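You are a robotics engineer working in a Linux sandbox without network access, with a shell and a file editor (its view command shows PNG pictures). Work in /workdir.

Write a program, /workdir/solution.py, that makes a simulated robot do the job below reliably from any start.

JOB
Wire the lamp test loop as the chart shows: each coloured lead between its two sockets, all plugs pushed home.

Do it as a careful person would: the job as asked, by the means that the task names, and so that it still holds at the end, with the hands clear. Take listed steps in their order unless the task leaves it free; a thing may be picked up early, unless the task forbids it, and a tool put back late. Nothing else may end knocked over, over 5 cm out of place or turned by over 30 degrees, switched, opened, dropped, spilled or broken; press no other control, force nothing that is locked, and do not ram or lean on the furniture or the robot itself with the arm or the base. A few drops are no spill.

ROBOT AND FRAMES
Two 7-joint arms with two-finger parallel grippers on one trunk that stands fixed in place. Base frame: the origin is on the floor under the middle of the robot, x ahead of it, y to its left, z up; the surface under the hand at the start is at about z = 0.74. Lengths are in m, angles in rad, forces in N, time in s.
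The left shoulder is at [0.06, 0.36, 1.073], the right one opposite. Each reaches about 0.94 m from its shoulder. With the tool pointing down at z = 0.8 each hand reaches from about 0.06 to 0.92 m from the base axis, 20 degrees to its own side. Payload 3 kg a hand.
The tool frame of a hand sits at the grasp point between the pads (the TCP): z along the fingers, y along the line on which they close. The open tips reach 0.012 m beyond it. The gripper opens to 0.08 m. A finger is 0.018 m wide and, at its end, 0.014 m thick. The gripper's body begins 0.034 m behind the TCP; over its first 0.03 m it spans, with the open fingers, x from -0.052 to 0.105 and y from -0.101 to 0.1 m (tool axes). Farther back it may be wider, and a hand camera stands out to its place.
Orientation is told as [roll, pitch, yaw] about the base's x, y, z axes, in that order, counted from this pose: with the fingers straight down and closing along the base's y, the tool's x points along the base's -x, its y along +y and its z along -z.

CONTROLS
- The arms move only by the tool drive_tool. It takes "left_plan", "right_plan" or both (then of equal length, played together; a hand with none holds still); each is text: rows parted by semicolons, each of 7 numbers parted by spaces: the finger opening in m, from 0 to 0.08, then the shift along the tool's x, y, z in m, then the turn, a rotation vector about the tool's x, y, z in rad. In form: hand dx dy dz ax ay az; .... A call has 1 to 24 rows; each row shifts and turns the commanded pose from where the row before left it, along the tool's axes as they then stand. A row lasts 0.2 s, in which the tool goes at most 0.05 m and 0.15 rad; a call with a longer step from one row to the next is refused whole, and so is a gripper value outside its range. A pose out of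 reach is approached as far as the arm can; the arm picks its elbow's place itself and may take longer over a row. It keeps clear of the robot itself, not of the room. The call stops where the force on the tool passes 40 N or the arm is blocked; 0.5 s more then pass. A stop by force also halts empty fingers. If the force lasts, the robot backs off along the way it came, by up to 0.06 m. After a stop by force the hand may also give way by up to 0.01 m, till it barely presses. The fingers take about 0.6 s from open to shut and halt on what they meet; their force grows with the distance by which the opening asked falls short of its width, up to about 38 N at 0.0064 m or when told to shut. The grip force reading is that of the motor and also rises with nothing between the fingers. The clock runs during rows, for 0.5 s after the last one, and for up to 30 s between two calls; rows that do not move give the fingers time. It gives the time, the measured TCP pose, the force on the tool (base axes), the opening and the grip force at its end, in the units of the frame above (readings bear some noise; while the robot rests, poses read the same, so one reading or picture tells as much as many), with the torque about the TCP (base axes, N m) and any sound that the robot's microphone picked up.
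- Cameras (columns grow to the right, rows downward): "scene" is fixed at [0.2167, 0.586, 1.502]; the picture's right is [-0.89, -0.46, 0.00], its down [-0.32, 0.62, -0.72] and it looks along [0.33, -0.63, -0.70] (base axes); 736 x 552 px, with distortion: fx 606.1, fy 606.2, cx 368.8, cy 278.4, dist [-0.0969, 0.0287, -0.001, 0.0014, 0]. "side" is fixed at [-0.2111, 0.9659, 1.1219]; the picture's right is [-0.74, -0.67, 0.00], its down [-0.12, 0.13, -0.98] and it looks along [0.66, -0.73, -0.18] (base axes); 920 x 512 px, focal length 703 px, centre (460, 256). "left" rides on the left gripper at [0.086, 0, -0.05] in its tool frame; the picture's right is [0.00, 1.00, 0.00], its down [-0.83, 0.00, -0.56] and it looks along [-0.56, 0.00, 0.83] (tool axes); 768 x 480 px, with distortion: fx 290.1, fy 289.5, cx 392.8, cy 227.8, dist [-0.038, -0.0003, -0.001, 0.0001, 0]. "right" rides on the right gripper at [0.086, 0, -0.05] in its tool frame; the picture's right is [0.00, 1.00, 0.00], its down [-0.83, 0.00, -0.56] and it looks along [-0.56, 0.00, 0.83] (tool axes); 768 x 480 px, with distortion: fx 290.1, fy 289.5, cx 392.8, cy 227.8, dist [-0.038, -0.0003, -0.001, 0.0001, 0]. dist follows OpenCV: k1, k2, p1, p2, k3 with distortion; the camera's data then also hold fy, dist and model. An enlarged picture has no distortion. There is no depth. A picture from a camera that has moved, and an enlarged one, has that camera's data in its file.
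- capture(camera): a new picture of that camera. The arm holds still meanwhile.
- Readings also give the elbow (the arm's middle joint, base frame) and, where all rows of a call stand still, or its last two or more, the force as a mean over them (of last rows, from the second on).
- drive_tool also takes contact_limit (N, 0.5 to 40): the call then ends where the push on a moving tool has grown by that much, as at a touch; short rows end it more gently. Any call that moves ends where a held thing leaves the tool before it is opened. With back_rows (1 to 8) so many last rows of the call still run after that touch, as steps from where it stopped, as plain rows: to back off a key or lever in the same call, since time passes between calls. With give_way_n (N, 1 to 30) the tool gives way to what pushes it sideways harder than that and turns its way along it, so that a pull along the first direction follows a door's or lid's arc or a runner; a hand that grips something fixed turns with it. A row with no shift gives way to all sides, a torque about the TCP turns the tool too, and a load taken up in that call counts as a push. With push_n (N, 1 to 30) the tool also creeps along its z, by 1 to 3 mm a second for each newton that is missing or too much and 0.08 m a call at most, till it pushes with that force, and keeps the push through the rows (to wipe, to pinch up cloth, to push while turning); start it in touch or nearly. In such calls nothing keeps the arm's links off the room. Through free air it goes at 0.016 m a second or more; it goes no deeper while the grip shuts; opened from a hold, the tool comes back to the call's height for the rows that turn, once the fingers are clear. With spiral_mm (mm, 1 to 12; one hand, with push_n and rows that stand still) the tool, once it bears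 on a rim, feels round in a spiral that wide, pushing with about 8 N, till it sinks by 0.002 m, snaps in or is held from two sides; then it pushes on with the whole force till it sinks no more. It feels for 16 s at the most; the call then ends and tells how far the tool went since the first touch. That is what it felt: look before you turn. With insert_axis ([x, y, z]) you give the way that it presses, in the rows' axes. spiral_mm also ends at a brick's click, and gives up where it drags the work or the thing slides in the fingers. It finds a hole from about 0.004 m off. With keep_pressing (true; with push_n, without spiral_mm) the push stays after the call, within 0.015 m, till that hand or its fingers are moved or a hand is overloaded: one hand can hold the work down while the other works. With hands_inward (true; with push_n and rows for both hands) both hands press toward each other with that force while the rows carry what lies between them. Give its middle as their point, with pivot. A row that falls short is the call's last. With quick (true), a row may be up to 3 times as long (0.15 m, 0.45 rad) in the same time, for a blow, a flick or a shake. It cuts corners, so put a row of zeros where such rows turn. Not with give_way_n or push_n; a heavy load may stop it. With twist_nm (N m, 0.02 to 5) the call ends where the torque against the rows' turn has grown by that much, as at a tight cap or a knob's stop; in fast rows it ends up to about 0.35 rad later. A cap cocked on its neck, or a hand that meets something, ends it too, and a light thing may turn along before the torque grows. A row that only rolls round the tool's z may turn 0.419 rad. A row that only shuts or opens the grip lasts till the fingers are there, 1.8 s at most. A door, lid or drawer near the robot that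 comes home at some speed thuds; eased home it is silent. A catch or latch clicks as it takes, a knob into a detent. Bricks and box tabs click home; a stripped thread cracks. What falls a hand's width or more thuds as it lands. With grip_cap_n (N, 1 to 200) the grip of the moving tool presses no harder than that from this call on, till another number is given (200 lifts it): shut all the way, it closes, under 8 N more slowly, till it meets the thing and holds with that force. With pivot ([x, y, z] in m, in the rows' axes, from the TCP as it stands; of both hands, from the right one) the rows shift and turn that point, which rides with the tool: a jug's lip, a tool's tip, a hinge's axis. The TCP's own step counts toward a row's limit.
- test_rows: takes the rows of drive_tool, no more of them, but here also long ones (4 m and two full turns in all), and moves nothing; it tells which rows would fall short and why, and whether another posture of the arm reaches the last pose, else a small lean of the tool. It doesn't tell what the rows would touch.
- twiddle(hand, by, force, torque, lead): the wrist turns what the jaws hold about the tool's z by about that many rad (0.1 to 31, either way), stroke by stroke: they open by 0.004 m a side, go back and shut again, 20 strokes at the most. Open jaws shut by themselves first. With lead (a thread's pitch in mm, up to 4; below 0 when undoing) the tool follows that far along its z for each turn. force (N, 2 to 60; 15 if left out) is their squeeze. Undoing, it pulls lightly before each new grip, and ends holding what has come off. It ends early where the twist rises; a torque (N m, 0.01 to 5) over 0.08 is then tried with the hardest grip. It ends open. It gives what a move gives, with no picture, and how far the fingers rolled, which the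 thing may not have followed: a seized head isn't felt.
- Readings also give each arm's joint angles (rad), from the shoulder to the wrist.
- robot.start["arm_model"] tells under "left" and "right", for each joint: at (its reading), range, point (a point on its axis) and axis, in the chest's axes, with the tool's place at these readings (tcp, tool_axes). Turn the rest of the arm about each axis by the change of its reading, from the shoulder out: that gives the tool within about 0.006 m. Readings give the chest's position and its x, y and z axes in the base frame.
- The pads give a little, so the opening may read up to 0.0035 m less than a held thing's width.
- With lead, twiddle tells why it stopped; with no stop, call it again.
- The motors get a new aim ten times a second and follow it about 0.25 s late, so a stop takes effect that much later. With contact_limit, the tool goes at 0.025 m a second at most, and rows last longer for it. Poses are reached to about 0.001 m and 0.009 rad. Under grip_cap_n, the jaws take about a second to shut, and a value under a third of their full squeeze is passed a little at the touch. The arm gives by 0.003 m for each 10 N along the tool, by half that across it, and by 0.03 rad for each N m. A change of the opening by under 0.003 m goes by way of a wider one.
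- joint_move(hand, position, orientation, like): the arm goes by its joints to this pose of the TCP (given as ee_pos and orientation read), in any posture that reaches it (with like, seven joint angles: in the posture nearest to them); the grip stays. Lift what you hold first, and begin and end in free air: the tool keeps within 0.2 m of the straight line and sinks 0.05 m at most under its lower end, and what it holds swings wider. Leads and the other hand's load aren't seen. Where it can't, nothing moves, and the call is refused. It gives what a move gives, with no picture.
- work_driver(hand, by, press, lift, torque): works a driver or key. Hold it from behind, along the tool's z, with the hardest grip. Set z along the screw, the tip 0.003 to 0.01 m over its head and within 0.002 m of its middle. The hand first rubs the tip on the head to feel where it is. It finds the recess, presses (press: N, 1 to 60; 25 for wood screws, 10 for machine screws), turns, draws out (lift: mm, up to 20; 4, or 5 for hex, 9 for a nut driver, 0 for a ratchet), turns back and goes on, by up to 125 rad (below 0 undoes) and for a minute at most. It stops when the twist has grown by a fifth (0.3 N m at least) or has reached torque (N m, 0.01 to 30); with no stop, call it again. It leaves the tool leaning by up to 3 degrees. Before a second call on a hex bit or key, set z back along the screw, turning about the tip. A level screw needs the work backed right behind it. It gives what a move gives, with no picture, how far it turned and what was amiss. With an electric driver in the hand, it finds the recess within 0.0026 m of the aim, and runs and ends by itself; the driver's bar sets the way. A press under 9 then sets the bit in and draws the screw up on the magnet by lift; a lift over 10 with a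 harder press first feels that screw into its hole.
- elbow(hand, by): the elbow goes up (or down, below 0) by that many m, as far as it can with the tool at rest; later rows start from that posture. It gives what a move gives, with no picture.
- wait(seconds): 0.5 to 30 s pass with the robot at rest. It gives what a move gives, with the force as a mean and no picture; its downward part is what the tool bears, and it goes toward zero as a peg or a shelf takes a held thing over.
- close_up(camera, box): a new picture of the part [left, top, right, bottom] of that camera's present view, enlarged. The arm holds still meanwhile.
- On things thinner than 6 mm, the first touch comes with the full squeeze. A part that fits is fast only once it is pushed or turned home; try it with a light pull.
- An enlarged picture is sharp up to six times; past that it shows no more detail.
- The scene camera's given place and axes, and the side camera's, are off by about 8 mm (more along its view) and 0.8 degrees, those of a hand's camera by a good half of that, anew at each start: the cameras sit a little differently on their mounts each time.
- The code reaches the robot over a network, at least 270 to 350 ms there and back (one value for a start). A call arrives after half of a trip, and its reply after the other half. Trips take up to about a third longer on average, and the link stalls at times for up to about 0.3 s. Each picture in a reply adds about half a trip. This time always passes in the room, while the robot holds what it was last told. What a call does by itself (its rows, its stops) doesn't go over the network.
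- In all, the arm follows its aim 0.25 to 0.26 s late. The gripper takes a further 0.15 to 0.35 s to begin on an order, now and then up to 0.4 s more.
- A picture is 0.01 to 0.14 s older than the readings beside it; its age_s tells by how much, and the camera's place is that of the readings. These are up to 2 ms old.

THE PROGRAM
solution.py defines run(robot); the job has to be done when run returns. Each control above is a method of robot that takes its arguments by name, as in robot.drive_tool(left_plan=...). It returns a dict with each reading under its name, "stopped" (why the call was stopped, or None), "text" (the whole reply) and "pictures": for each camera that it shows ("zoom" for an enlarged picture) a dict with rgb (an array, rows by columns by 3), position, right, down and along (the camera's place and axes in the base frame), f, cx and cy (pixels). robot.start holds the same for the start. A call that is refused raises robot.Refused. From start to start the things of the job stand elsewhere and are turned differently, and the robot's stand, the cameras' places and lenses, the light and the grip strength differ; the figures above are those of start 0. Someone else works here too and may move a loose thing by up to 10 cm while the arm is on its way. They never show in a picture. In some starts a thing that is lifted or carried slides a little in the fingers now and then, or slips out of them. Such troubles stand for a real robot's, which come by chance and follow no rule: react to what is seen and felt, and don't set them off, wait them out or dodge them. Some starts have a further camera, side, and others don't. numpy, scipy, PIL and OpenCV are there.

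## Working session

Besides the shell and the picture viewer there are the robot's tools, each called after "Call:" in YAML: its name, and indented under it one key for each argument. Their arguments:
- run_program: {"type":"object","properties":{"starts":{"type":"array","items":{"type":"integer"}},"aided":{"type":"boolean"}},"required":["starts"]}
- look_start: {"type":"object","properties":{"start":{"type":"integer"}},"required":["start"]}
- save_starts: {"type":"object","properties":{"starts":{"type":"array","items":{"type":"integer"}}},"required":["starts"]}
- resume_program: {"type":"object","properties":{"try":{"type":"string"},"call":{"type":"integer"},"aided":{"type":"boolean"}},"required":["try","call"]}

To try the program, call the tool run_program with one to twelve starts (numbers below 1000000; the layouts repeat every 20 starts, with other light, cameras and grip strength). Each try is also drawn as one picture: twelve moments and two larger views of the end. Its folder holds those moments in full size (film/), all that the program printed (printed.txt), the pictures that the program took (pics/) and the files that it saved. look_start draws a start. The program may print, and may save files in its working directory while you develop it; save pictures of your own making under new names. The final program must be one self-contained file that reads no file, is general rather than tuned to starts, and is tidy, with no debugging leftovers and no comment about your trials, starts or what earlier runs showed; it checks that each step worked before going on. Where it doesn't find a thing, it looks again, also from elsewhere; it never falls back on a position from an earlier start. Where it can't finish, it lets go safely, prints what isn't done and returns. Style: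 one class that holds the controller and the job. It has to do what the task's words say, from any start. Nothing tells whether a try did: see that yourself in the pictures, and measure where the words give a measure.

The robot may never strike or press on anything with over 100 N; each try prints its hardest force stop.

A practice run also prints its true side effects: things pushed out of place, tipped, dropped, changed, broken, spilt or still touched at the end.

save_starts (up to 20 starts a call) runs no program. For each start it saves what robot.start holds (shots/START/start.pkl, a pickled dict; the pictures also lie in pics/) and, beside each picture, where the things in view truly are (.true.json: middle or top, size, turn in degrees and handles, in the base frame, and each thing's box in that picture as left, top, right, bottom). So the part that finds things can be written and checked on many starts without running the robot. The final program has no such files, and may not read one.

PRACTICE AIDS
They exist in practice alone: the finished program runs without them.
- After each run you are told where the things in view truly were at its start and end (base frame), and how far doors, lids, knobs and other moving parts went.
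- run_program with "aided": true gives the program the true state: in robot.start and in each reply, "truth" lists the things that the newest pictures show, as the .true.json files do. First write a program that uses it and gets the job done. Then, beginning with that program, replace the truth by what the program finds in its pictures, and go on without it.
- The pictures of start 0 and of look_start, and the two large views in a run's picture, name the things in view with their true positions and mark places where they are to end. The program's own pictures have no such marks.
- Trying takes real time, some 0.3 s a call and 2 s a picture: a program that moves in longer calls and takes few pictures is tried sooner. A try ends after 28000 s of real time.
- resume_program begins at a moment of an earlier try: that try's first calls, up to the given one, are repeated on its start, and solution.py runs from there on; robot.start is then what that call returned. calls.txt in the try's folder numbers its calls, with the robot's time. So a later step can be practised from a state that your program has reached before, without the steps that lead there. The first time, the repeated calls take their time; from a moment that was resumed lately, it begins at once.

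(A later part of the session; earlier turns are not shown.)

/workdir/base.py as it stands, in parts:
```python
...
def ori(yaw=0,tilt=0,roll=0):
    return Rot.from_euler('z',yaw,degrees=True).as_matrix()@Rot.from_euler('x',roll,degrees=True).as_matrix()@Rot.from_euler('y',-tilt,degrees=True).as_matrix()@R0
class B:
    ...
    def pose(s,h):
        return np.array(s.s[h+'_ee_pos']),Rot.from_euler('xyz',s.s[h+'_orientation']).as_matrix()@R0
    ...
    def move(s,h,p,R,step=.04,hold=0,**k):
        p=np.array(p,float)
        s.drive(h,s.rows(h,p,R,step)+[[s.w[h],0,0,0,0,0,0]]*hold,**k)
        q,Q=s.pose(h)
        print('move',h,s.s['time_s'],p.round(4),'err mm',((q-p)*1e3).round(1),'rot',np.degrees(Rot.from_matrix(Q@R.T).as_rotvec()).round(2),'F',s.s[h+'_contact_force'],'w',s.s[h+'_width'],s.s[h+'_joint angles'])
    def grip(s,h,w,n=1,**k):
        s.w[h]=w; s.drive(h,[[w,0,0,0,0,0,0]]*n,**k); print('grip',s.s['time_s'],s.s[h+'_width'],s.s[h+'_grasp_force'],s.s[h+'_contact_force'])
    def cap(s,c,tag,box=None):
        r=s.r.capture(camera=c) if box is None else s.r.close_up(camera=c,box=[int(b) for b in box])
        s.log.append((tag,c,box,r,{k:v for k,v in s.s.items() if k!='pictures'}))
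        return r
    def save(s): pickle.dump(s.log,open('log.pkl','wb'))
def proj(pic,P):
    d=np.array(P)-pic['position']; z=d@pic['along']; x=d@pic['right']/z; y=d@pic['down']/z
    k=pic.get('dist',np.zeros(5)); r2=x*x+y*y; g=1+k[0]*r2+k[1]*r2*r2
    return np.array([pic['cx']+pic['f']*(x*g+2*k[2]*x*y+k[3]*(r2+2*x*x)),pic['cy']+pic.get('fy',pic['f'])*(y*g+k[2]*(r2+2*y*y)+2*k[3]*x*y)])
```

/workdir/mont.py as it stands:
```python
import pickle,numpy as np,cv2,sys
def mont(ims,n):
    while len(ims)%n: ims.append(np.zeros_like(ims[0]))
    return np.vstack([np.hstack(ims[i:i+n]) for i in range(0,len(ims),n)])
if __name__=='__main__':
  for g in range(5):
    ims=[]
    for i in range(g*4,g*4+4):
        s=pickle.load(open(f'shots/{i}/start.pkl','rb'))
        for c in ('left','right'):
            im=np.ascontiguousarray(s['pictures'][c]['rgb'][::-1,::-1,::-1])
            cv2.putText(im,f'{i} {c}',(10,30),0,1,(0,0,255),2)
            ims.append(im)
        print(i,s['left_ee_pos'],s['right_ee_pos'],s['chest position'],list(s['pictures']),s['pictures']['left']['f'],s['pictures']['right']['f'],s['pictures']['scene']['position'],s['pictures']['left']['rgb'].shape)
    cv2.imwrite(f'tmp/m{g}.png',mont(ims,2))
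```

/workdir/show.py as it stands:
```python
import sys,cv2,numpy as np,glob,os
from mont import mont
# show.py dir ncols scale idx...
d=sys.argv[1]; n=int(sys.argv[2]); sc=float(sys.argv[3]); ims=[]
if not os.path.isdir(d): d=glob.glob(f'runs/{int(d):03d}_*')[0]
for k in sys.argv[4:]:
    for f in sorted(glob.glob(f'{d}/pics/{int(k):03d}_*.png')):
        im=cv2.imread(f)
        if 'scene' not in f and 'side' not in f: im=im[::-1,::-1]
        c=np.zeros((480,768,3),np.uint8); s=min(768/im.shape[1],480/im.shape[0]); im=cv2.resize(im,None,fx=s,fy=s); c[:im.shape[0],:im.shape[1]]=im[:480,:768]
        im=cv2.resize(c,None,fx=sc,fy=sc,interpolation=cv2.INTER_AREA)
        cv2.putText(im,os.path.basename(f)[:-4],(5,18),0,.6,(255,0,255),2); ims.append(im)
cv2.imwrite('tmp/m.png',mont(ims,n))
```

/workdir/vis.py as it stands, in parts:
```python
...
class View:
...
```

View /workdir/tmp/m.png

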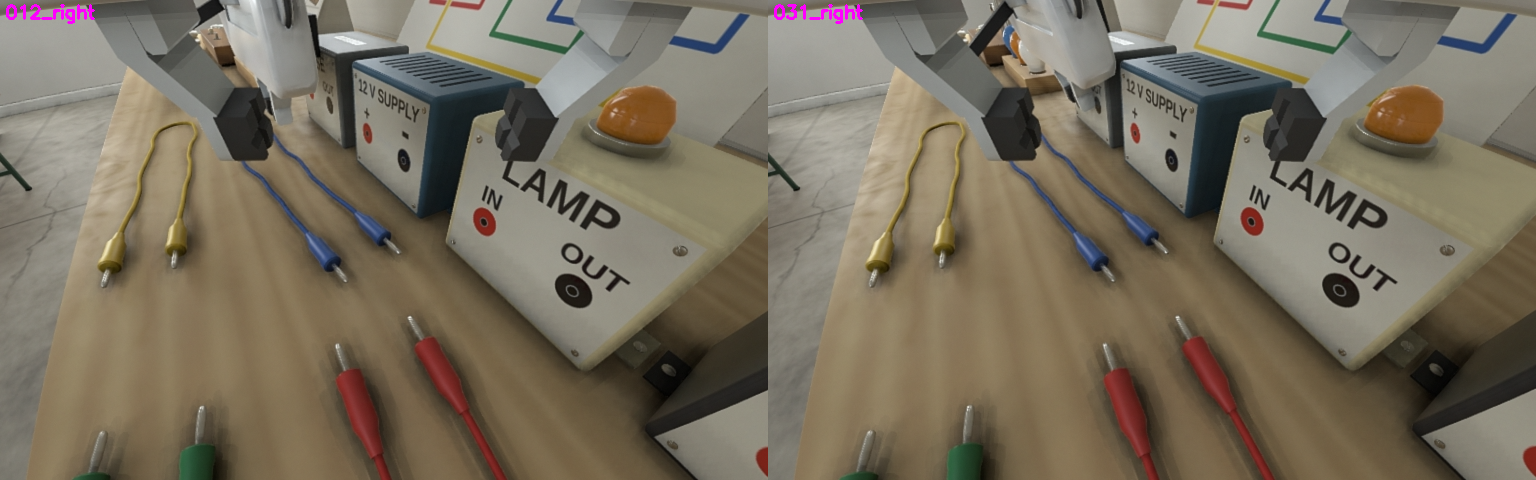

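```bash
cd /workdir && cat > t4.py <<'E'
from vis import *
L=pickle.load(open('runs/002_start0/log.pkl','rb'))
m=np.array([0.0027,-0.0002,0.0001,-0.011,0.0074,-0.0049])
V={l[0]:View(list(l[3]['pictures'].values())[0],m) for l in L}
def hit(t,u,v,z=.7463): return V[t].hit([767-u,479-v],2,z)
P={n:hit('plug',u-768,v) for n,u,v in [('tip',924,222),('front',1090,238),('c1',1108,176),('c2',1100,306),('collar end',1150,181),('barrel1',1338,207),('barrel2',1328,326),('t1',1390,236),('t2',1383,305),('tail1',1464,253),('tail2',1460,304),('cab1',1500,266),('cab2',1497,304),('p1',990,210),('p2',987,247)]}
a=P['tip']-(P['tail1']+P['tail2'])/2; print(np.linalg.norm(a),(P['tip']+(P['tail1']+P['tail2'])/2)/2); a/=np.linalg.norm(a); n=np.cross([0,0,1],a)
for k,p in P.items(): print(k,round((p-P['tip'])@a*1e3,1),round((p-P['tip'])@n*1e3,1))
for n,t,a,b in [('gA','e',(299,312),(416,328)),('gB','e',(275,403),(393,428)),('bA','e',(233,49),(129,62)),('bB','e',(236,126),(131,136)),('rA','a',(389,240),(463,245)),('rB','a',(383,288),(466,294))]:
    p,q=hit(t,*a),hit(t,*b); print(n,p.round(4),q.round(4),((p+q)/2).round(4),np.degrees(np.arctan2(*(p-q)[1::-1])).round(1))
for n,t,u,v in [('TL','b',213,23),('TR','b',483,20),('BL','b',263,207),('BR','b',452,207)]: print(n,V[t].hit([767-u,479-v],0,.635))
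print('dome',V['a'].hit([[767-412,479-20],[767-391,479-45],[767-434,479-45]],0,.68),V['a'].hit([[767-337,479-41],[767-389,479-58],[767-434,479-58]],2,.835))
E
python3 t4.py
```

```text
0.05650211277662442 [ 0.52638672 -0.09148076  0.7463    ]
tip 0.0 0.0
front -17.5 -0.2
c1 -18.6 -7.0
c2 -19.4 7.0
collar end -23.0 -6.9
barrel1 -42.9 -6.2
barrel2 -43.2 6.5
t1 -48.6 -3.7
t2 -48.6 3.7
tail1 -56.4 -2.7
tail2 -56.6 2.7
cab1 -60.3 -1.7
cab2 -60.4 2.3
p1 -6.7 -2.0
p2 -6.9 2.0
gA [ 0.4589 -0.0617  0.7463] [ 0.4518 -0.1171  0.7463] [ 0.4553 -0.0894  0.7463] 82.6
gB [ 0.4166 -0.0512  0.7463] [ 0.4059 -0.1062  0.7463] [ 0.4113 -0.0787  0.7463] 79.0
bA [ 0.5955 -0.0223  0.7463] [0.5906 0.0354 0.7463] [0.5931 0.0066 0.7463] -85.1
bB [ 0.552  -0.0268  0.7463] [0.548  0.0292 0.7463] [0.55   0.0012 0.7463] -86.0
rA [ 0.5707 -0.0685  0.7463] [ 0.5662 -0.1263  0.7463] [ 0.5685 -0.0974  0.7463] 85.5
rB [ 0.5282 -0.0634  0.7463] [ 0.5237 -0.1214  0.7463] [ 0.5259 -0.0924  0.7463] 85.6
TL [ 0.635      -0.02711019  0.83449634]
TR [ 0.635      -0.14094904  0.83463847]
BL [ 0.635      -0.02687713  0.74304706]
BR [ 0.635      -0.14265031  0.74318565]
dome [[ 0.68       -0.08288231  0.8595682 ]
 [ 0.68       -0.06874719  0.84366249]
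 [ 0.68       -0.10079718  0.84387504]] [[ 0.71399598 -0.02460564  0.835     ]
 [ 0.67921399 -0.06754692  0.835     ]
 [ 0.67979548 -0.10215069  0.835     ]]
```

```bash
cd /workdir && cat base.py > solution.py; cat >> solution.py <<'E'
def run(robot):
    b=B(robot); h='right'
    X=.635;Y=-.01
    def fine(h,p,R):
        for i in range(2): b.move(h,p,R,hold=2)
    b.move('left',[.45,.22,.86],ori(-70,15))
    def plug(tip,yaw,sy,first):
        a=np.array([np.cos(np.radians(yaw)),np.sin(np.radians(yaw)),0]); g=np.array([*tip,.7548])-a*.035; R=ori(yaw,15)
        b.w[h]=.026
        b.move(h,g+[0,0,.05],R)
        b.s=robot.elbow(hand=h,by=.1); print(b.s['text'] if first else '')
        b.move(h,g+[0,0,.012],R,hold=2)
        b.move(h,g-[0,0,.003],R,step=.001,contact_limit=3)
        fine(h,g,R)
        b.grip(h,0,n=3)
        if first: b.cap(h,'grip',[329,315,457,395])
        b.move(h,g+[0,0,.05],R,step=.015)
        b.cap('left','v')
        R=ori(0,15); p=np.array([X-.035-.012,sy,.782+.0083])
        b.move(h,p+[-.02,0,.02],R,step=.02)
        fine(h,p,R)
        b.cap(h,'pre',[329,315,457,395])
        if first: b.cap(h,'v')
        b.move(h,p+[.04,0,0],R,step=.002,contact_limit=6); 
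        b.cap(h,'in',[329,315,457,395])
        q,_=b.pose(h)
        b.move(h,q+[.012,0,0],R,step=.001,contact_limit=20); print(b.s['text'][-600:])
        r=b.cap('left','v'); u=proj(r['pictures']['left'],[X-.02,sy,.782]); b.cap('left','z',[u[0]-64,u[1]-40,u[0]+64,u[1]+40])
        b.grip(h,.026,n=2)
        q,_=b.pose(h)
        b.move(h,q+[-.012,0,.045],R,step=.01)
        b.cap('left','v')
    plug([.4589,-.0617],82.6,.0343,True)
    plug([.4166,-.0512],79,-.1138,False)
    b.move(h,[.5,-.1,.95],ori(0,-15))
    b.cap(h,'v')
    b.save()
E
```

```text
(no output)
```

Call:
run_program:
  starts: [0]

```text
start 0: the program ran to its end; ended at 77 s after 47 calls; force stops 0; side effects: none; picture: runs/005_start0/film.png
truly, at the start (base frame, m): red test lead middle [0.531, -0.246, 0.743]; red banana plug middle [0.526, -0.091, 0.746], turned 87.0 degrees; red banana plug middle [0.57, -0.096, 0.746], turned 66.0 degrees; yellow test lead middle [0.455, 0.226, 0.743]; yellow banana plug middle [0.414, 0.075, 0.746], turned 104.0 degrees; yellow banana plug middle [0.457, 0.069, 0.746], turned 83.0 degrees; blue test lead middle [0.557, 0.155, 0.743]; blue banana plug middle [0.55, -0.001, 0.746], turned 96.0 degrees; blue banana plug middle [0.594, 0.004, 0.746], turned 85.0 degrees; green test lead middle [0.397, -0.233, 0.742]; green banana plug middle [0.411, -0.078, 0.746], turned -5.0 degrees; green banana plug middle [0.454, -0.088, 0.746], turned 2.0 degrees; opal round bulb middle [0.63, 0.434, 0.783], turned 90.0 degrees; brown bulb holder middle [0.49, 0.445, 0.765], turned 90.0 degrees; amber round bulb middle [0.63, 0.506, 0.783], turned 90.0 degrees
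truly, at the end (base frame, m): red test lead middle [0.531, -0.246, 0.743]; red banana plug middle [0.526, -0.091, 0.746], turned 87.0 degrees; red banana plug middle [0.57, -0.096, 0.746], turned 66.0 degrees; yellow test lead middle [0.455, 0.226, 0.743]; yellow banana plug middle [0.414, 0.075, 0.746], turned 104.0 degrees; yellow banana plug middle [0.457, 0.069, 0.746], turned 83.0 degrees; blue test lead middle [0.557, 0.155, 0.743]; blue banana plug middle [0.55, -0.001, 0.746], turned 96.0 degrees; blue banana plug middle [0.594, 0.004, 0.746], turned 85.0 degrees; green test lead middle [0.429, -0.026, 0.681]; green banana plug middle [0.381, -0.041, 0.448], turned -71.0 degrees; green banana plug middle [0.626, 0.034, 0.782], turned -146.0 degrees; brown bulb holder middle [0.49, 0.445, 0.765], turned 90.0 degrees; opal round bulb middle [0.63, 0.434, 0.783], turned 90.0 degrees; black bulb holder middle [0.49, 0.515, 0.765], turned 90.0 degrees; amber round bulb middle [0.63, 0.506, 0.783], turned 90.0 degrees
1.4 [ 0.4099 -0.0856  0.7548] err mm [-0.  -0.  -0.4] rot [-0.2  -0.47  0.05] F [-0.3, 0.2, 0.2] w 0.0266 [0.199, 0.515, 0.515, 2.569, 0.721, -0.113, -1.475]
grip 53.1 0.0 29.5 [0.6, -0.7, 0.2]
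move right 54.7 [ 0.4099 -0.0856  0.8048] err mm [-0.2  0.8 -0.6] rot [0.17 0.19 0.07] F [1.1, 0.2, 0.0] w 0.0 [0.251, 0.312, 0.466, 2.623, 0.709, 0.047, -1.4]
move right 58.3 [ 0.568  -0.1138  0.8103] err mm [ 0.5 -2.   1. ] rot [ 0.    0.1  -0.11] F [-0.7, 0.1, 0.4] w 0.0 [1.126, 0.572, -0.564, 2.264, 0.672, 0.216, 0.023]
move right 59.7 [ 0.588  -0.1138  0.7903] err mm [ 0.5 -0.7 -0.5] rot [-0.06  0.1  -0.13] F [0.4, -0.3, -0.2] w 0.0 [1.044, 0.649, -0.499, 2.182, 0.696, 0.209, -0.005]
move right 61.1 [ 0.588  -0.1138  0.7903] err mm [-0.2  1.1  0. ] rot [-0.06  0.1  -0.13] F [0.5, -1.0, 0.6] w 0.0 [1.047, 0.649, -0.503, 2.182, 0.695, 0.209, -0.002]
STOP stopped in row 21 (right hand): the force on the tool changed by as much as was asked; the commanded pose now lies on the row's line, as far along as the tool got
move right 66.6 [ 0.628  -0.1138  0.7903] err mm [-4.9  0.3  0.6] rot [ 0.   -0.18  0.29] F [-0.1, -0.2, 0.2] w 0.0 [0.99, 0.703, -0.497, 2.073, 0.668, 0.26, -0.009]
STOP stopped in row 9 (right hand): the force on the tool changed by as much as was asked; the commanded pose now lies on the row's line, as far along as the tool got
move right 69.6 [ 0.6351 -0.1135  0.7909] err mm [-11.9   0.2   0.3] rot [-0.    0.39  0.4 ] F [-0.3, -0.7, 0.6] w 0.0 [0.988, 0.702, -0.501, 2.07, 0.661, 0.276, -0.005]
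rientation: [0.0, -0.255, 0.007]
right_contact_force: [-0.3, -0.7, 0.6]
right_ft_torque: [0.01, -0.04, -0.05]
right_width: 0.0
right_grasp_force: 29.9
right_joint angles: [0.988, 0.702, -0.501, 2.07, 0.661, 0.276, -0.005]
right_elbow: [0.2374, -0.1649, 1.2671]
right joints allow a turn about the tool's z of: [2.443, -4.887]
chest position: [-0.0001, -0.0002, 1.073]
chest axes: [[1.0, 0.0, 0.0001], [0.0, 1.0, 0.0], [-0.0001, 0.0, 1.0]]
stopped in row 9 (right hand): the force on the tool changed by as much as was asked; the commanded pose now lies on the row's line, as far along as the tool got
grip 72.1 0.0259 0.0 [-2.2, 1.0, 0.9]
move right 73.9 [ 0.611  -0.1134  0.8362] err mm [-0.1 -2.1 -1. ] rot [ 0.28 -0.07 -0.1 ] F [-0.6, -0.8, -0.3] w 0.0258 [1.084, 0.585, -0.597, 2.155, 0.597, 0.307, 0.051]
move right 76.3 [ 0.5  -0.1   0.95] err mm [ 1.   0.6 -0.3] rot [-0.5  -0.22 -0.38] F [-0.1, 0.1, -0.1] w 0.0258 [1.244, 0.239, -0.771, 2.136, 0.311, 1.093, 0.295]
```

```bash
cd /workdir; d=$(ls -d runs/* | tail -1); grep -v -E '^(left_|chest|right_(width|grasp|joint|elbow))' $d/printed.txt | cut -c1-200; python3 show.py $d 3 .75 $(ls $d/pics | grep png | grep -v ^000 | cut -c1-3 | sed 's/^0*//')
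```

```text
move left 2.7 [0.45 0.22 0.86] err mm [-0.1  0.3 -0.1] rot [-0.04 -0.25 -0.13] F [-0.1, -0.3, -0.6] w 0.0798 [0.419, 0.035, -0.026, 2.728, 0.782, 0.274, -1.578]
move right 5.9 [ 0.4544 -0.0964  0.8048] err mm [ 0.   0.6 -0.3] rot [ 0.28 -0.15  0.28] F [-1.0, -0.5, -0.5] w 0.0258 [0.255, 0.347, 0.36, 2.527, 0.625, 0.136, -1.475]
time_s: 7.0
right_ee_pos: [0.4545, -0.096, 0.8047]
right_orientation: [-0.002, -0.267, 1.442]
right_contact_force: [1.2, -0.1, 0.7]
right_ft_torque: [0.02, -0.04, 0.01]
right hand out of reach, approached as far as the arm can: row 1
move right 8.4 [ 0.4544 -0.0964  0.7668] err mm [-0.2  0.3 -0.6] rot [-0.37  0.16  0.05] F [-0.2, -0.5, 0.6] w 0.0258 [0.243, 0.475, 0.372, 2.491, 0.62, 0.051, -1.496]
STOP stopped in row 15 (right hand): the force on the tool changed by as much as was asked; the commanded pose now lies on the row's line, as far along as the tool got
move right 12.4 [ 0.4544 -0.0964  0.7518] err mm [-0.2 -1.3  2.4] rot [ 0.3  -0.04  0.02] F [1.1, -0.7, 0.3] w 0.0258 [0.192, 0.522, 0.415, 2.482, 0.627, 0.009, -1.527]
move right 13.8 [ 0.4544 -0.0964  0.7548] err mm [0.  0.5 0.1] rot [-0.14 -0.26  0.  ] F [-0.5, 0.5, -0.2] w 0.0258 [0.22, 0.518, 0.394, 2.48, 0.623, 0.01, -1.513]
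move right 15.2 [ 0.4544 -0.0964  0.7548] err mm [ 0.6 -0.4  0. ] rot [ 0.06  0.38 -0.05] F [0.1, -0.2, 0.6] w 0.0258 [0.211, 0.517, 0.396, 2.477, 0.621, 0.026, -1.515]
grip 16.8 0.0115 38.2 [0.3, -0.6, 0.0]
move right 18.8 [ 0.4544 -0.0964  0.8048] err mm [-0.7  0.6 -0.3] rot [-0.15 -0.37 -0.08] F [0.6, -0.1, 0.0] w 0.0115 [0.255, 0.344, 0.361, 2.534, 0.593, 0.129, -1.44]
move right 22.5 [0.568  0.0343 0.8103] err mm [-0.8  0.6  0.3] rot [0.11 0.28 0.14] F [-0.6, 0.2, -0.1] w 0.0115 [1.309, 0.75, -0.611, 1.967, 0.552, 0.401, 0.372]
move right 23.9 [0.588  0.0343 0.7903] err mm [-1.4 -0.2 -0.5] rot [ 0.   -0.07  0.11] F [-0.1, 0.2, -0.7] w 0.0115 [1.243, 0.819, -0.569, 1.895, 0.567, 0.389, 0.351]
move right 25.3 [0.588  0.0343 0.7903] err mm [0.9 0.  0.5] rot [-0.   -0.13 -0.29] F [0.7, 0.7, -0.3] w 0.0115 [1.243, 0.822, -0.574, 1.887, 0.565, 0.396, 0.36]
STOP stopped in row 14 (right hand): the force on the tool changed by as much as was asked; the commanded pose now lies on the row's line, as far along as the tool got
move right 29.8 [0.628  0.0343 0.7903] err mm [-15.3  -0.2   0.2] rot [-0.   -0.13 -0.23] F [0.4, 1.2, -1.1] w 0.0115 [1.19, 0.857, -0.564, 1.81, 0.555, 0.429, 0.347]
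move right 33.7 [0.6247 0.0341 0.7905] err mm [-6.8 -0.2  0.2] rot [-0.11  0.5   0.14] F [-13.0, 0.2, 2.2] w 0.0115 [1.173, 0.866, -0.559, 1.785, 0.548, 0.452, 0.34]
joint angles: [0.419, 0.037, -0.026, 2.726, 0.777, 0.276, -1.569]
right_ee_pos: [0.6179, 0.0339, 0.7907]
right_orientation: [-0.002, -0.253, 0.003]
right_contact_force: [-13.0, 0.2, 2.2]
right_ft_torque: [0.0, 0.0, -0.07]
right joints allow a turn about the tool's z of: [1.745, -4.887]
heard: snap
grip 36.7 0.0266 0.1 [0.0, -0.3, 0.7]
move right 38.5 [0.6058 0.0339 0.8357] err mm [ 5.3 -1.6  0.1] rot [ 0.11 -0.01  0.32] F [0.9, -1.2, 0.7] w 0.0266 [1.229, 0.761, -0.614, 1.854, 0.501, 0.482, 0.361]
move right 42.0 [ 0.4099 -0.0856  0.8048] err mm [-0.4  0.5 -0. ] rot [-0.12 -0.65 -0.4 ] F [0.2, -0.5, -0.2] w 0.0266 [0.276, 0.311, 0.452, 2.627, 0.731, 0.031, -1.408]

move right 44.4 [ 0.4099 -0.0856  0.7668] err mm [-1.3 -0.5  1.1] rot [0.04 0.16 0.06] F [0.0, 0.3, -0.6] w 0.0266 [0.204, 0.459, 0.511, 2.587, 0.735, -0.063, -1.468]
STOP stopped in row 16 (right hand): the force on the tool changed by as much as was asked; the commanded pose now lies on the row's line, as far along as the tool got
move right 48.5 [ 0.4099 -0.0856  0.7518] err mm [2.  1.  2.4] rot [0.04 0.16 0.06] F [-0.5, -0.1, 0.8] w 0.0266 [0.202, 0.515, 0.506, 2.56, 0.719, -0.093, -1.473]
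move right 49.9 [ 0.4099 -0.0856  0.7548] err mm [-0.3  0.8 -0.4] rot [0.04 0.16 0.06] F [0.0, 0.3, 0.9] w 0.0266 [0.195, 0.515, 0.513, 2.566, 0.721, -0.098, -1.473]
move right 51.4 [ 0.4099 -0.0856  0.7548] err mm [-0.  -0.  -0.4] rot [-0.2  -0.47  0.05] F [-0.3, 0.2, 0.2] w 0.0266 [0.199, 0.515, 0.515, 2.569, 0.721, -0.113, -1.475]
grip 53.1 0.0 29.5 [0.6, -0.7, 0.2]
move right 54.7 [ 0.4099 -0.0856  0.8048] err mm [-0.2  0.8 -0.6] rot [0.17 0.19 0.07] F [1.1, 0.2, 0.0] w 0.0 [0.251, 0.312, 0.466, 2.623, 0.709, 0.047, -1.4]
move right 58.3 [ 0.568  -0.1138  0.8103] err mm [ 0.5 -2.   1. ] rot [ 0.    0.1  -0.11] F [-0.7, 0.1, 0.4] w 0.0 [1.126, 0.572, -0.564, 2.264, 0.672, 0.216, 0.023]
move right 59.7 [ 0.588  -0.1138  0.7903] err mm [ 0.5 -0.7 -0.5] rot [-0.06  0.1  -0.13] F [0.4, -0.3, -0.2] w 0.0 [1.044, 0.649, -0.499, 2.182, 0.696, 0.209, -0.005]
move right 61.1 [ 0.588  -0.1138  0.7903] err mm [-0.2  1.1  0. ] rot [-0.06  0.1  -0.13] F [0.5, -1.0, 0.6] w 0.0 [1.047, 0.649, -0.503, 2.182, 0.695, 0.209, -0.002]
STOP stopped in row 21 (right hand): the force on the tool changed by as much as was asked; the commanded pose now lies on the row's line, as far along as the tool got
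move right 66.6 [ 0.628  -0.1138  0.7903] err mm [-4.9  0.3  0.6] rot [ 0.   -0.18  0.29] F [-0.1, -0.2, 0.2] w 0.0 [0.99, 0.703, -0.497, 2.073, 0.668, 0.26, -0.009]
STOP stopped in row 9 (right hand): the force on the tool changed by as much as was asked; the commanded pose now lies on the row's line, as far along as the tool got
move right 69.6 [ 0.6351 -0.1135  0.7909] err mm [-11.9   0.2   0.3] rot [-0.    0.39  0.4 ] F [-0.3, -0.7, 0.6] w 0.0 [0.988, 0.702, -0.501, 2.07, 0.661, 0.276, -0.005]
rientation: [0.0, -0.255, 0.007]
right_contact_force: [-0.3, -0.7, 0.6]
right_ft_torque: [0.01, -0.04, -0.05]
right joints allow a turn about the tool's z of: [2.443, -4.887]
stopped in row 9 (right hand): the force on the tool changed by as much as was asked; the commanded pose now lies on the row's line, as far along as the tool got
grip 72.1 0.0259 0.0 [-2.2, 1.0, 0.9]
move right 73.9 [ 0.611  -0.1134  0.8362] err mm [-0.1 -2.1 -1. ] rot [ 0.28 -0.07 -0.1 ] F [-0.6, -0.8, -0.3] w 0.0258 [1.084, 0.585, -0.597, 2.155, 0.597, 0.307, 0.051]
move right 76.3 [ 0.5  -0.1   0.95] err mm [ 1.   0.6 -0.3] rot [-0.5  -0.22 -0.38] F [-0.1, 0.1, -0.1] w 0.0258 [1.244, 0.239, -0.771, 2.136, 0.311, 1.093, 0.295]
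```

View /workdir/tmp/m.png

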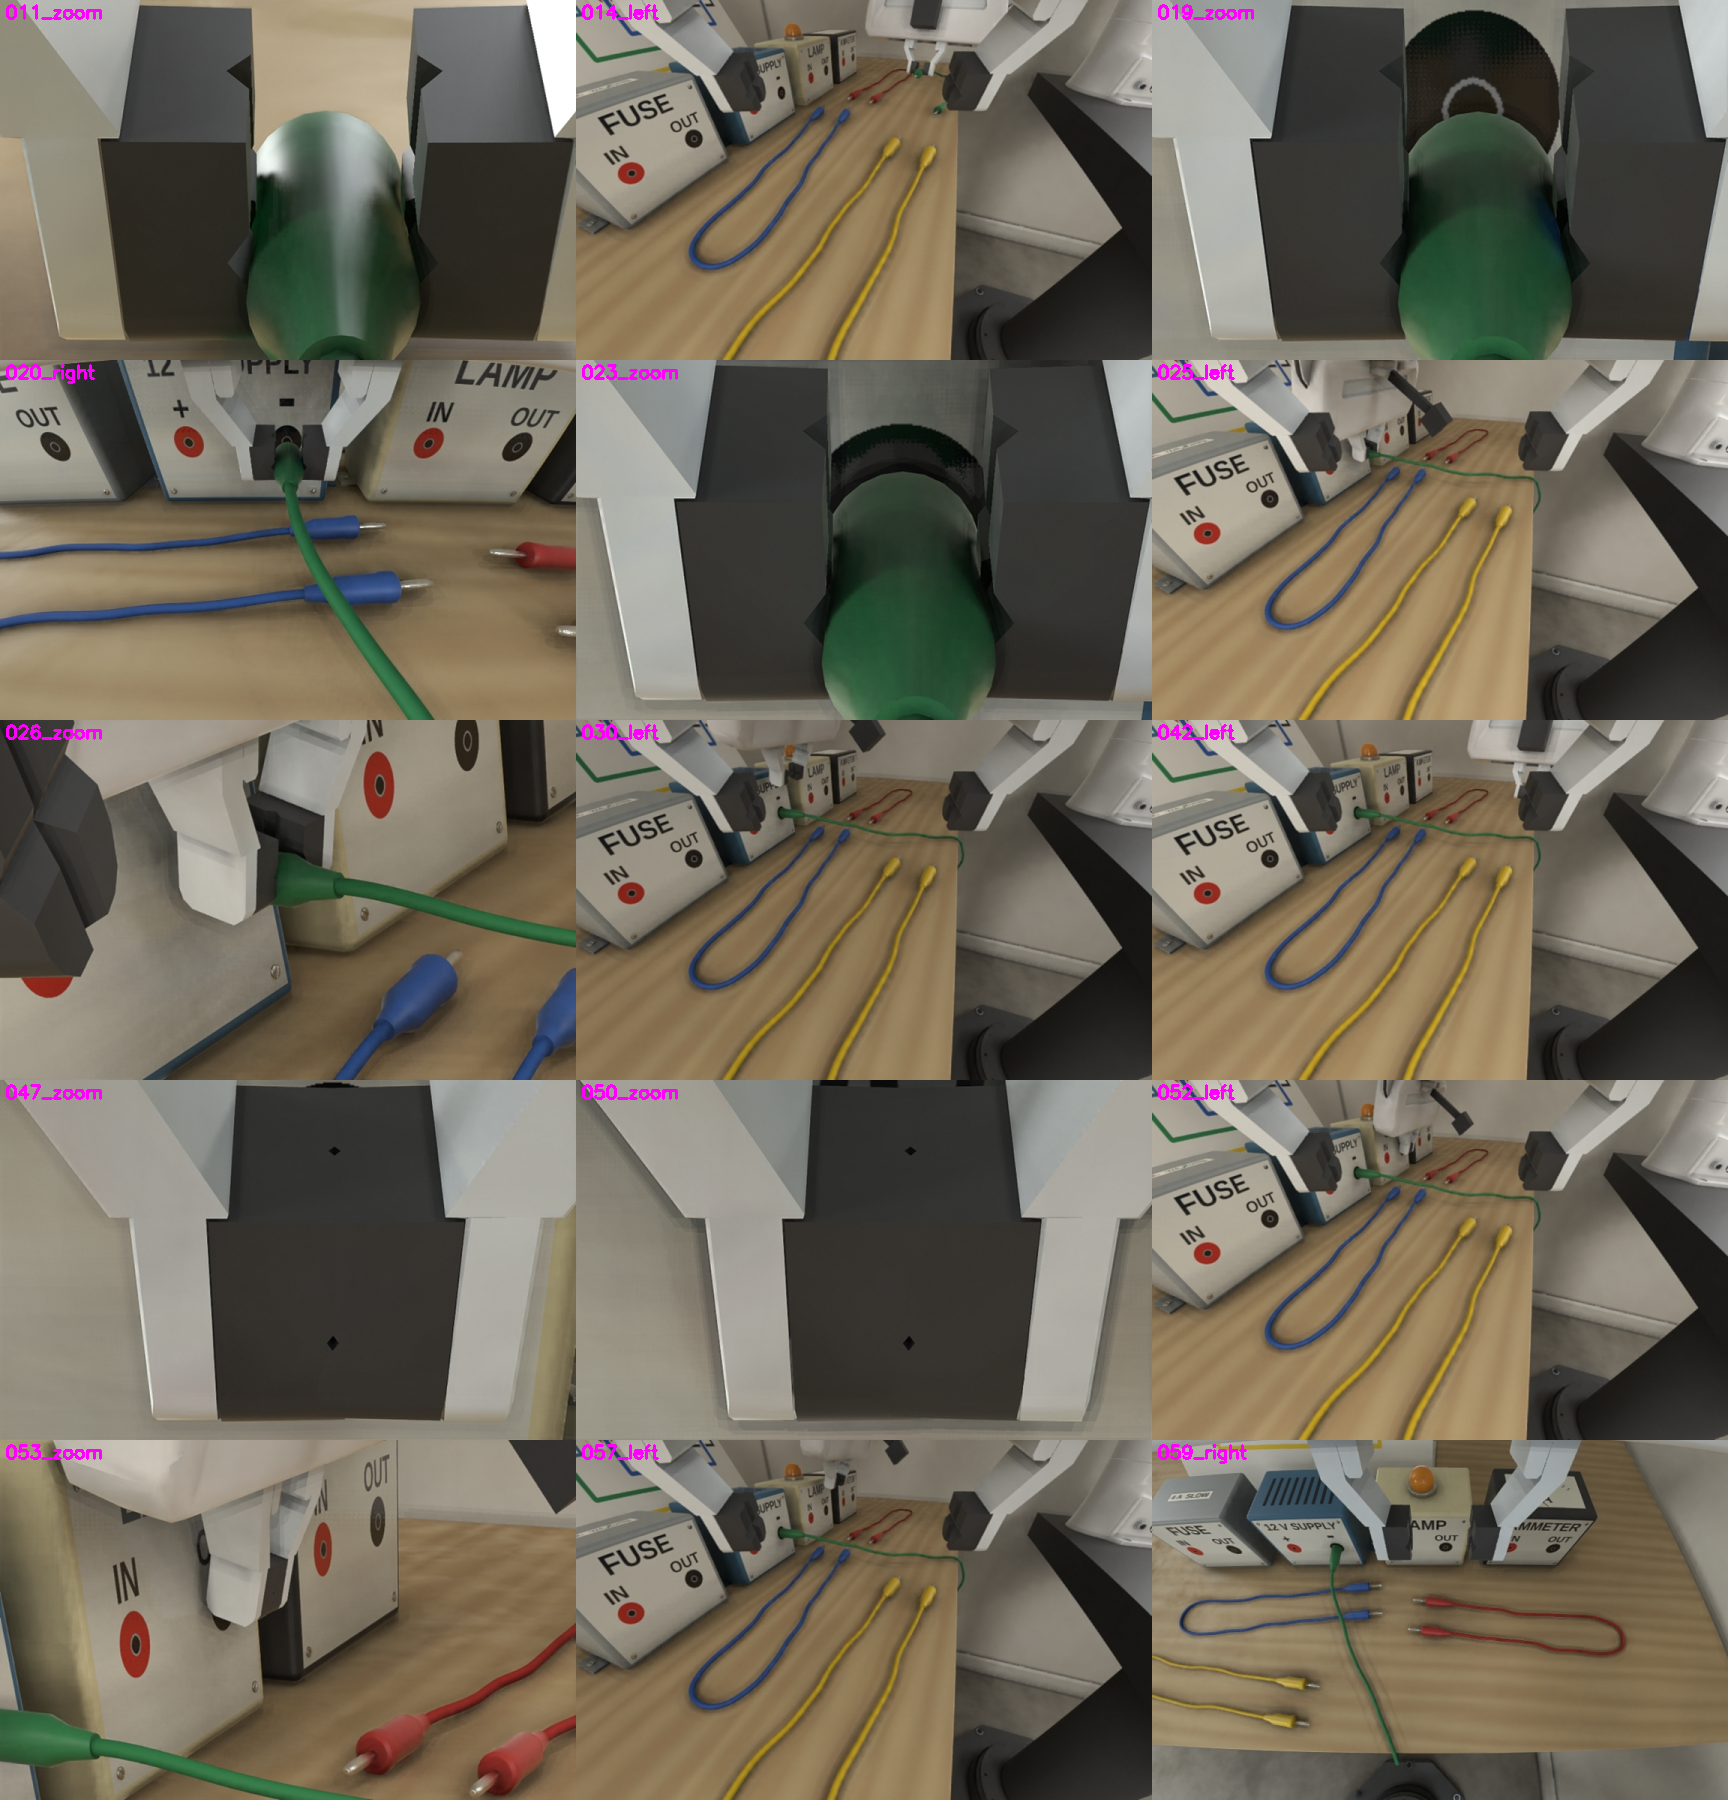

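```bash
cd /workdir && python3 -c "import mujoco; print(mujoco.__version__)"; python3 -c "import numba; print(numba.__version__)"; which gcc g++ cc; ls runs/005_start0/film; python3 -c "
import cv2,glob
from mont import mont
f=sorted(glob.glob('runs/005_start0/film/*.png'))
ims=[cv2.imread(x) for x in f[1:7]]; print(ims[0].shape)
h,w=ims[0].shape[:2]
cv2.imwrite('tmp/m.png',mont([cv2.resize(i[int(h*.25):int(h*.85),int(w*.35):int(w*.85)],(500,450)) for i in ims],3))"
```

```text
3.10.0
00_0s.png
01_6s.png
02_12s.png
03_24s.png
04_30s.png
05_37s.png
06_42s.png
07_49s.png
08_55s.png
09_67s.png
10_72s.png
11_77s.png
(400, 640, 3)Traceback (most recent call last):
  File "<string>", line 1, in <module>
    import numba; print(numba.__version__)
    ^^^^^^^^^^^^
ModuleNotFoundError: No module named 'numba'
which: no gcc in (/usr/local/sbin:/usr/local/bin:/usr/sbin:/usr/bin:/sbin:/bin)
which: no g++ in (/usr/local/sbin:/usr/local/bin:/usr/sbin:/usr/bin:/sbin:/bin)
which: no cc in (/usr/local/sbin:/usr/local/bin:/usr/sbin:/usr/bin:/sbin:/bin)
```

View /workdir/tmp/m.png

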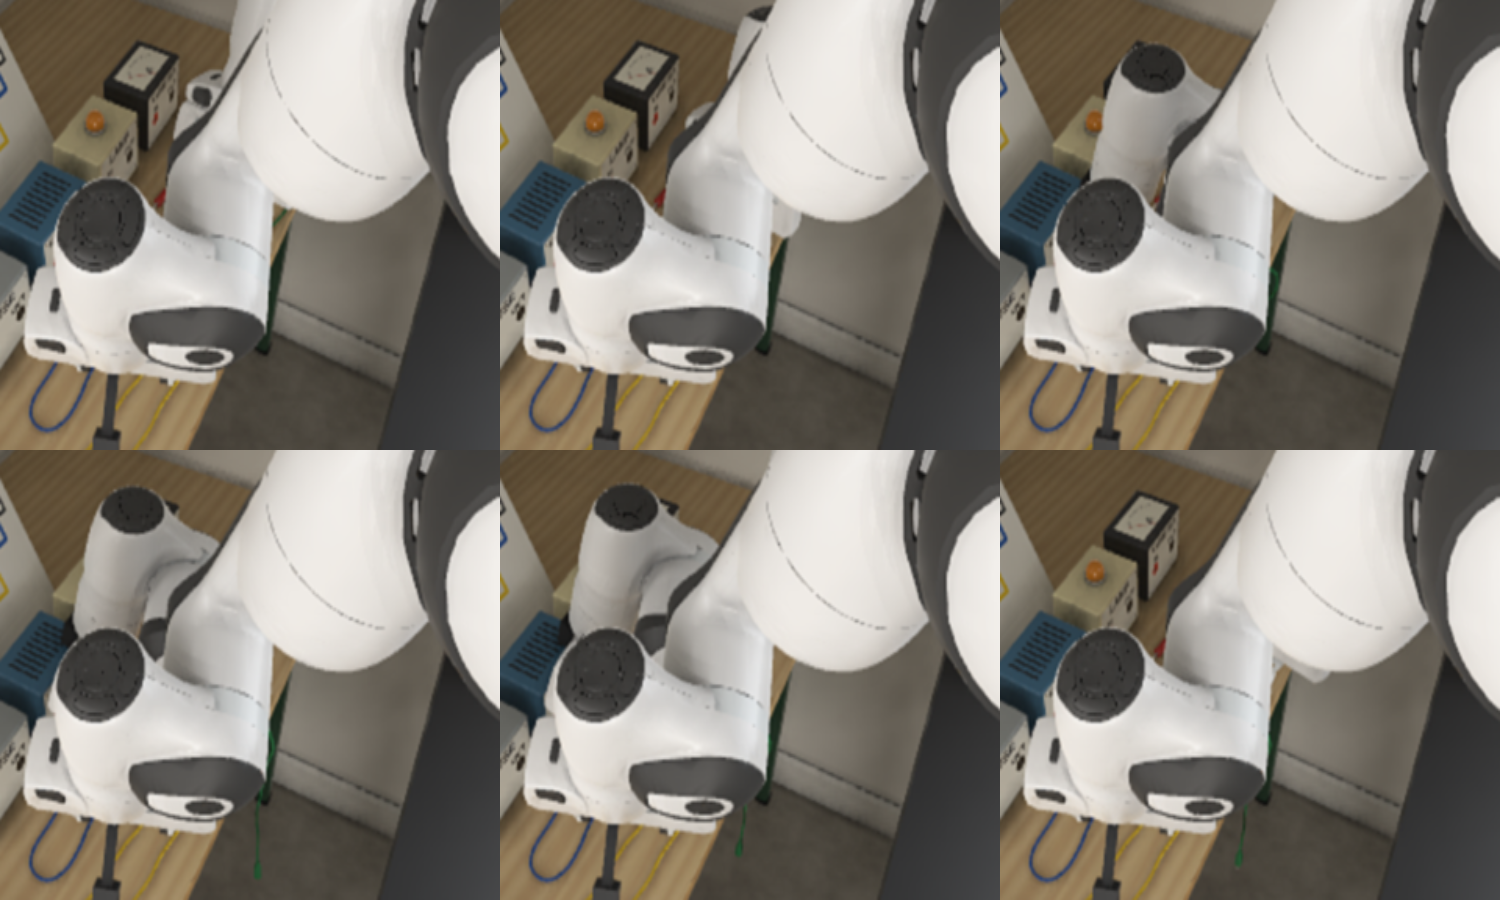

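```bash
cd /workdir && cat base.py > solution.py; cat >> solution.py <<'E'
def run(robot):
    b=B(robot); h='right'
    X=.635;Y=-.01
    b.move('left',[.47,.20,.95],ori(-90,15))
    def see(): b.cap('left','v',[200,70,584,310])
    def take(tip,yaw):
        a=np.array([np.cos(np.radians(yaw)),np.sin(np.radians(yaw)),0]); g=np.array([*tip,.7552])-a*.035; R=ori(yaw,15)
        b.w[h]=.026
        b.move(h,g+[0,0,.05],R)
        b.move(h,g+[0,0,.012],R,hold=2)
        b.move(h,g,R,step=.004)
        b.grip(h,0,n=3); return g
    g=take([.5282,-.0634],85.6)
    b.move(h,g+[0,0,.03],ori(85,15),step=.015); see()
    b.move(h,g+[0,.08,.03],ori(85,15),step=.015); see()
    b.move(h,g+[0,.08,.03],ori(45,15),step=.015); see()
    b.move(h,g+[0,.08,.03],ori(0,15),step=.015); see()
    b.move(h,g+[0,.04,.001],ori(0,15),step=.015)
    b.grip(h,.026); b.move(h,g+[0,0,.15],ori(45,15),step=.02); see()
    g=take([.4166,-.0512],79)
    b.move(h,g+[0,0,.03],ori(79,15),step=.015); see()
    b.move(h,g+[0.08,0,.04],ori(79,15),step=.015); see()
    b.move(h,g+[0.14,0,.04],ori(40,15),step=.015); see()
    b.move(h,g+[0.17,0,.04],ori(0,15),step=.015); see()
    b.move(h,g+[0.12,0,.15],ori(0,15),step=.015); see()
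    b.move(h,g+[0.12,0,.25],ori(0,15),step=.015); b.cap('left','v')
    b.save()
E
cat > last.sh <<'E'
d=$(ls -d runs/* | tail -1); python3 show.py $d $1 $2 $(ls $d/pics | grep png | grep -v ^000 | cut -c1-3 | sed 's/^0*//')
E
```

```text
(no output)
```

Call:
run_program:
  starts: [0]

```text
start 0: the program ran to its end; ended at 49 s after 33 calls; force stops 0; side effects: tl green a is still touched; picture: runs/006_start0/film.png
truly, at the start (base frame, m): red test lead middle [0.531, -0.246, 0.743]; red banana plug middle [0.526, -0.091, 0.746], turned 87.0 degrees; red banana plug middle [0.57, -0.096, 0.746], turned 66.0 degrees; yellow test lead middle [0.455, 0.226, 0.743]; yellow banana plug middle [0.414, 0.075, 0.746], turned 104.0 degrees; yellow banana plug middle [0.457, 0.069, 0.746], turned 83.0 degrees; blue test lead middle [0.557, 0.155, 0.743]; blue banana plug middle [0.55, -0.001, 0.746], turned 96.0 degrees; blue banana plug middle [0.594, 0.004, 0.746], turned 85.0 degrees; green test lead middle [0.397, -0.233, 0.742]; green banana plug middle [0.411, -0.078, 0.746], turned -5.0 degrees; green banana plug middle [0.454, -0.088, 0.746], turned 2.0 degrees; opal round bulb middle [0.63, 0.434, 0.783], turned 90.0 degrees; brown bulb holder middle [0.49, 0.445, 0.765], turned 90.0 degrees; amber round bulb middle [0.63, 0.506, 0.783], turned 90.0 degrees
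truly, at the end (base frame, m): red test lead middle [0.448, -0.167, 0.747]; red banana plug middle [0.525, -0.029, 0.746], turned 137.0 degrees; red banana plug middle [0.588, -0.088, 0.746], turned 135.0 degrees; yellow test lead middle [0.455, 0.226, 0.743]; yellow banana plug middle [0.414, 0.075, 0.746], turned 104.0 degrees; yellow banana plug middle [0.457, 0.069, 0.746], turned 83.0 degrees; blue test lead middle [0.557, 0.155, 0.743]; blue banana plug middle [0.55, -0.001, 0.746], turned 159.0 degrees; blue banana plug middle [0.594, 0.004, 0.746], turned 85.0 degrees; green test lead middle [0.43, -0.12, 0.836]; green banana plug middle [0.538, -0.085, 0.999], turned -55.0 degrees; green banana plug middle [0.568, -0.09, 0.746], turned 132.0 degrees; brown bulb holder middle [0.49, 0.445, 0.765], turned 90.0 degrees; opal round bulb middle [0.63, 0.434, 0.783], turned 90.0 degrees; black bulb holder middle [0.49, 0.515, 0.765], turned 90.0 degrees; amber round bulb middle [0.63, 0.506, 0.783], turned 90.0 degrees
, -0.3] w 0.0116 [0.175, 0.494, 0.319, 2.33, 0.363, 0.218, -1.391]
move right 15.1 [ 0.5255 -0.0183  0.7852] err mm [ 0.2  0.3 -0.2] rot [ 0.27 -0.3  -0.28] F [0.2, -0.5, -0.9] w 0.0116 [0.37, 0.569, 0.255, 2.197, 0.309, 0.232, -1.201]
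move right 17.6 [ 0.5255 -0.0183  0.7852] err mm [ 0.9 -1.   0.1] rot [-0.07 -0.17  0.05] F [0.0, -0.1, -0.1] w 0.0116 [0.75, 0.559, -0.059, 2.231, 0.496, 0.103, -0.569]
move right 20.2 [ 0.5255 -0.0183  0.7852] err mm [-0.3  0.7 -0.5] rot [-0.    0.1   0.11] F [0.0, 0.0, 0.2] w 0.0116 [1.279, 0.667, -0.536, 2.19, 0.597, 0.22, 0.293]
move right 22.3 [ 0.5255 -0.0583  0.7562] err mm [-0.3 -0.  -0.2] rot [0.11 0.22 0.03] F [0.5, -1.2, 0.3] w 0.0116 [1.124, 0.677, -0.408, 2.241, 0.651, 0.105, 0.18]
grip 23.7 0.0257 0.1 [0.5, -0.1, 0.2]
move right 26.1 [ 0.5255 -0.0983  0.9052] err mm [-1.2 -1.3 -0.4] rot [-0.07 -0.33 -0.27] F [0.1, 0.3, -0.6] w 0.0257 [0.89, 0.166, -0.349, 2.445, 0.387, 0.3, -0.585]
move right 28.6 [ 0.4099 -0.0856  0.8052] err mm [0.9 0.7 2.1] rot [-0.07  0.18  0.17] F [0.4, 0.0, 0.1] w 0.0257 [0.649, 0.281, 0.112, 2.576, 1.026, 0.145, -1.635]
move right 30.2 [ 0.4099 -0.0856  0.7672] err mm [-1.4  1.7 -0.1] rot [-0.07  0.18  0.06] F [-0.1, -0.7, -0.1] w 0.0257 [0.539, 0.428, 0.244, 2.498, 1.237, 0.058, -1.857]
move right 31.8 [ 0.4099 -0.0856  0.7552] err mm [ 0.4 -1.1 -0.6] rot [ 0.15 -0.2   0.02] F [-0.4, 0.6, 0.6] w 0.0257 [0.471, 0.482, 0.311, 2.461, 1.342, 0.016, -1.986]
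grip 33.6 0.0117 38.3 [-0.7, 0.1, -0.1]
move right 35.0 [ 0.4099 -0.0856  0.7852] err mm [-0.6  0.1 -0.1] rot [ 0.16 -0.14  0.04] F [0.5, -0.1, -0.2] w 0.0117 [0.562, 0.363, 0.215, 2.536, 1.164, 0.084, -1.78]
move right 37.5 [ 0.4899 -0.0856  0.7952] err mm [ 0.7 -0.1 -1. ] rot [-0.04  0.35 -0.02] F [-0.2, 0.6, -0.3] w 0.0117 [0.646, 0.419, -0.023, 2.374, 0.878, 0.248, -1.597]
move right 39.9 [ 0.5499 -0.0856  0.7952] err mm [ 0.2 -0.1  0.1] rot [ 0.26 -0.32 -0.12] F [-1.2, 0.0, 0.6] w 0.0117 [0.845, 0.529, -0.234, 2.25, 0.885, 0.164, -0.899]
move right 42.4 [ 0.5799 -0.0856  0.7952] err mm [0.5 0.1 0.5] rot [-0.39  0.33  0.07] F [-0.5, -0.6, -0.2] w 0.0117 [1.236, 0.709, -0.644, 2.143, 0.834, 0.3, -0.037]
move right 45.6 [ 0.5299 -0.0856  0.9052] err mm [-0.3 -1.1 -1.5] rot [-0.   -0.13 -0.11] F [-0.4, 0.3, -0.6] w 0.0117 [1.686, 0.428, -1.077, 2.374, 0.555, 0.398, 0.194]
move right 48.4 [ 0.5299 -0.0856  1.0052] err mm [-0.5  1.2  1.1] rot [-0.11 -0.13 -0.14] F [0.6, 0.0, 0.1] w 0.0117 [2.168, 0.347, -1.623, 2.332, 0.349, 0.63, 0.321]
```

```bash
cd /workdir; sh last.sh 3 .7
```

```text
(no output)
```

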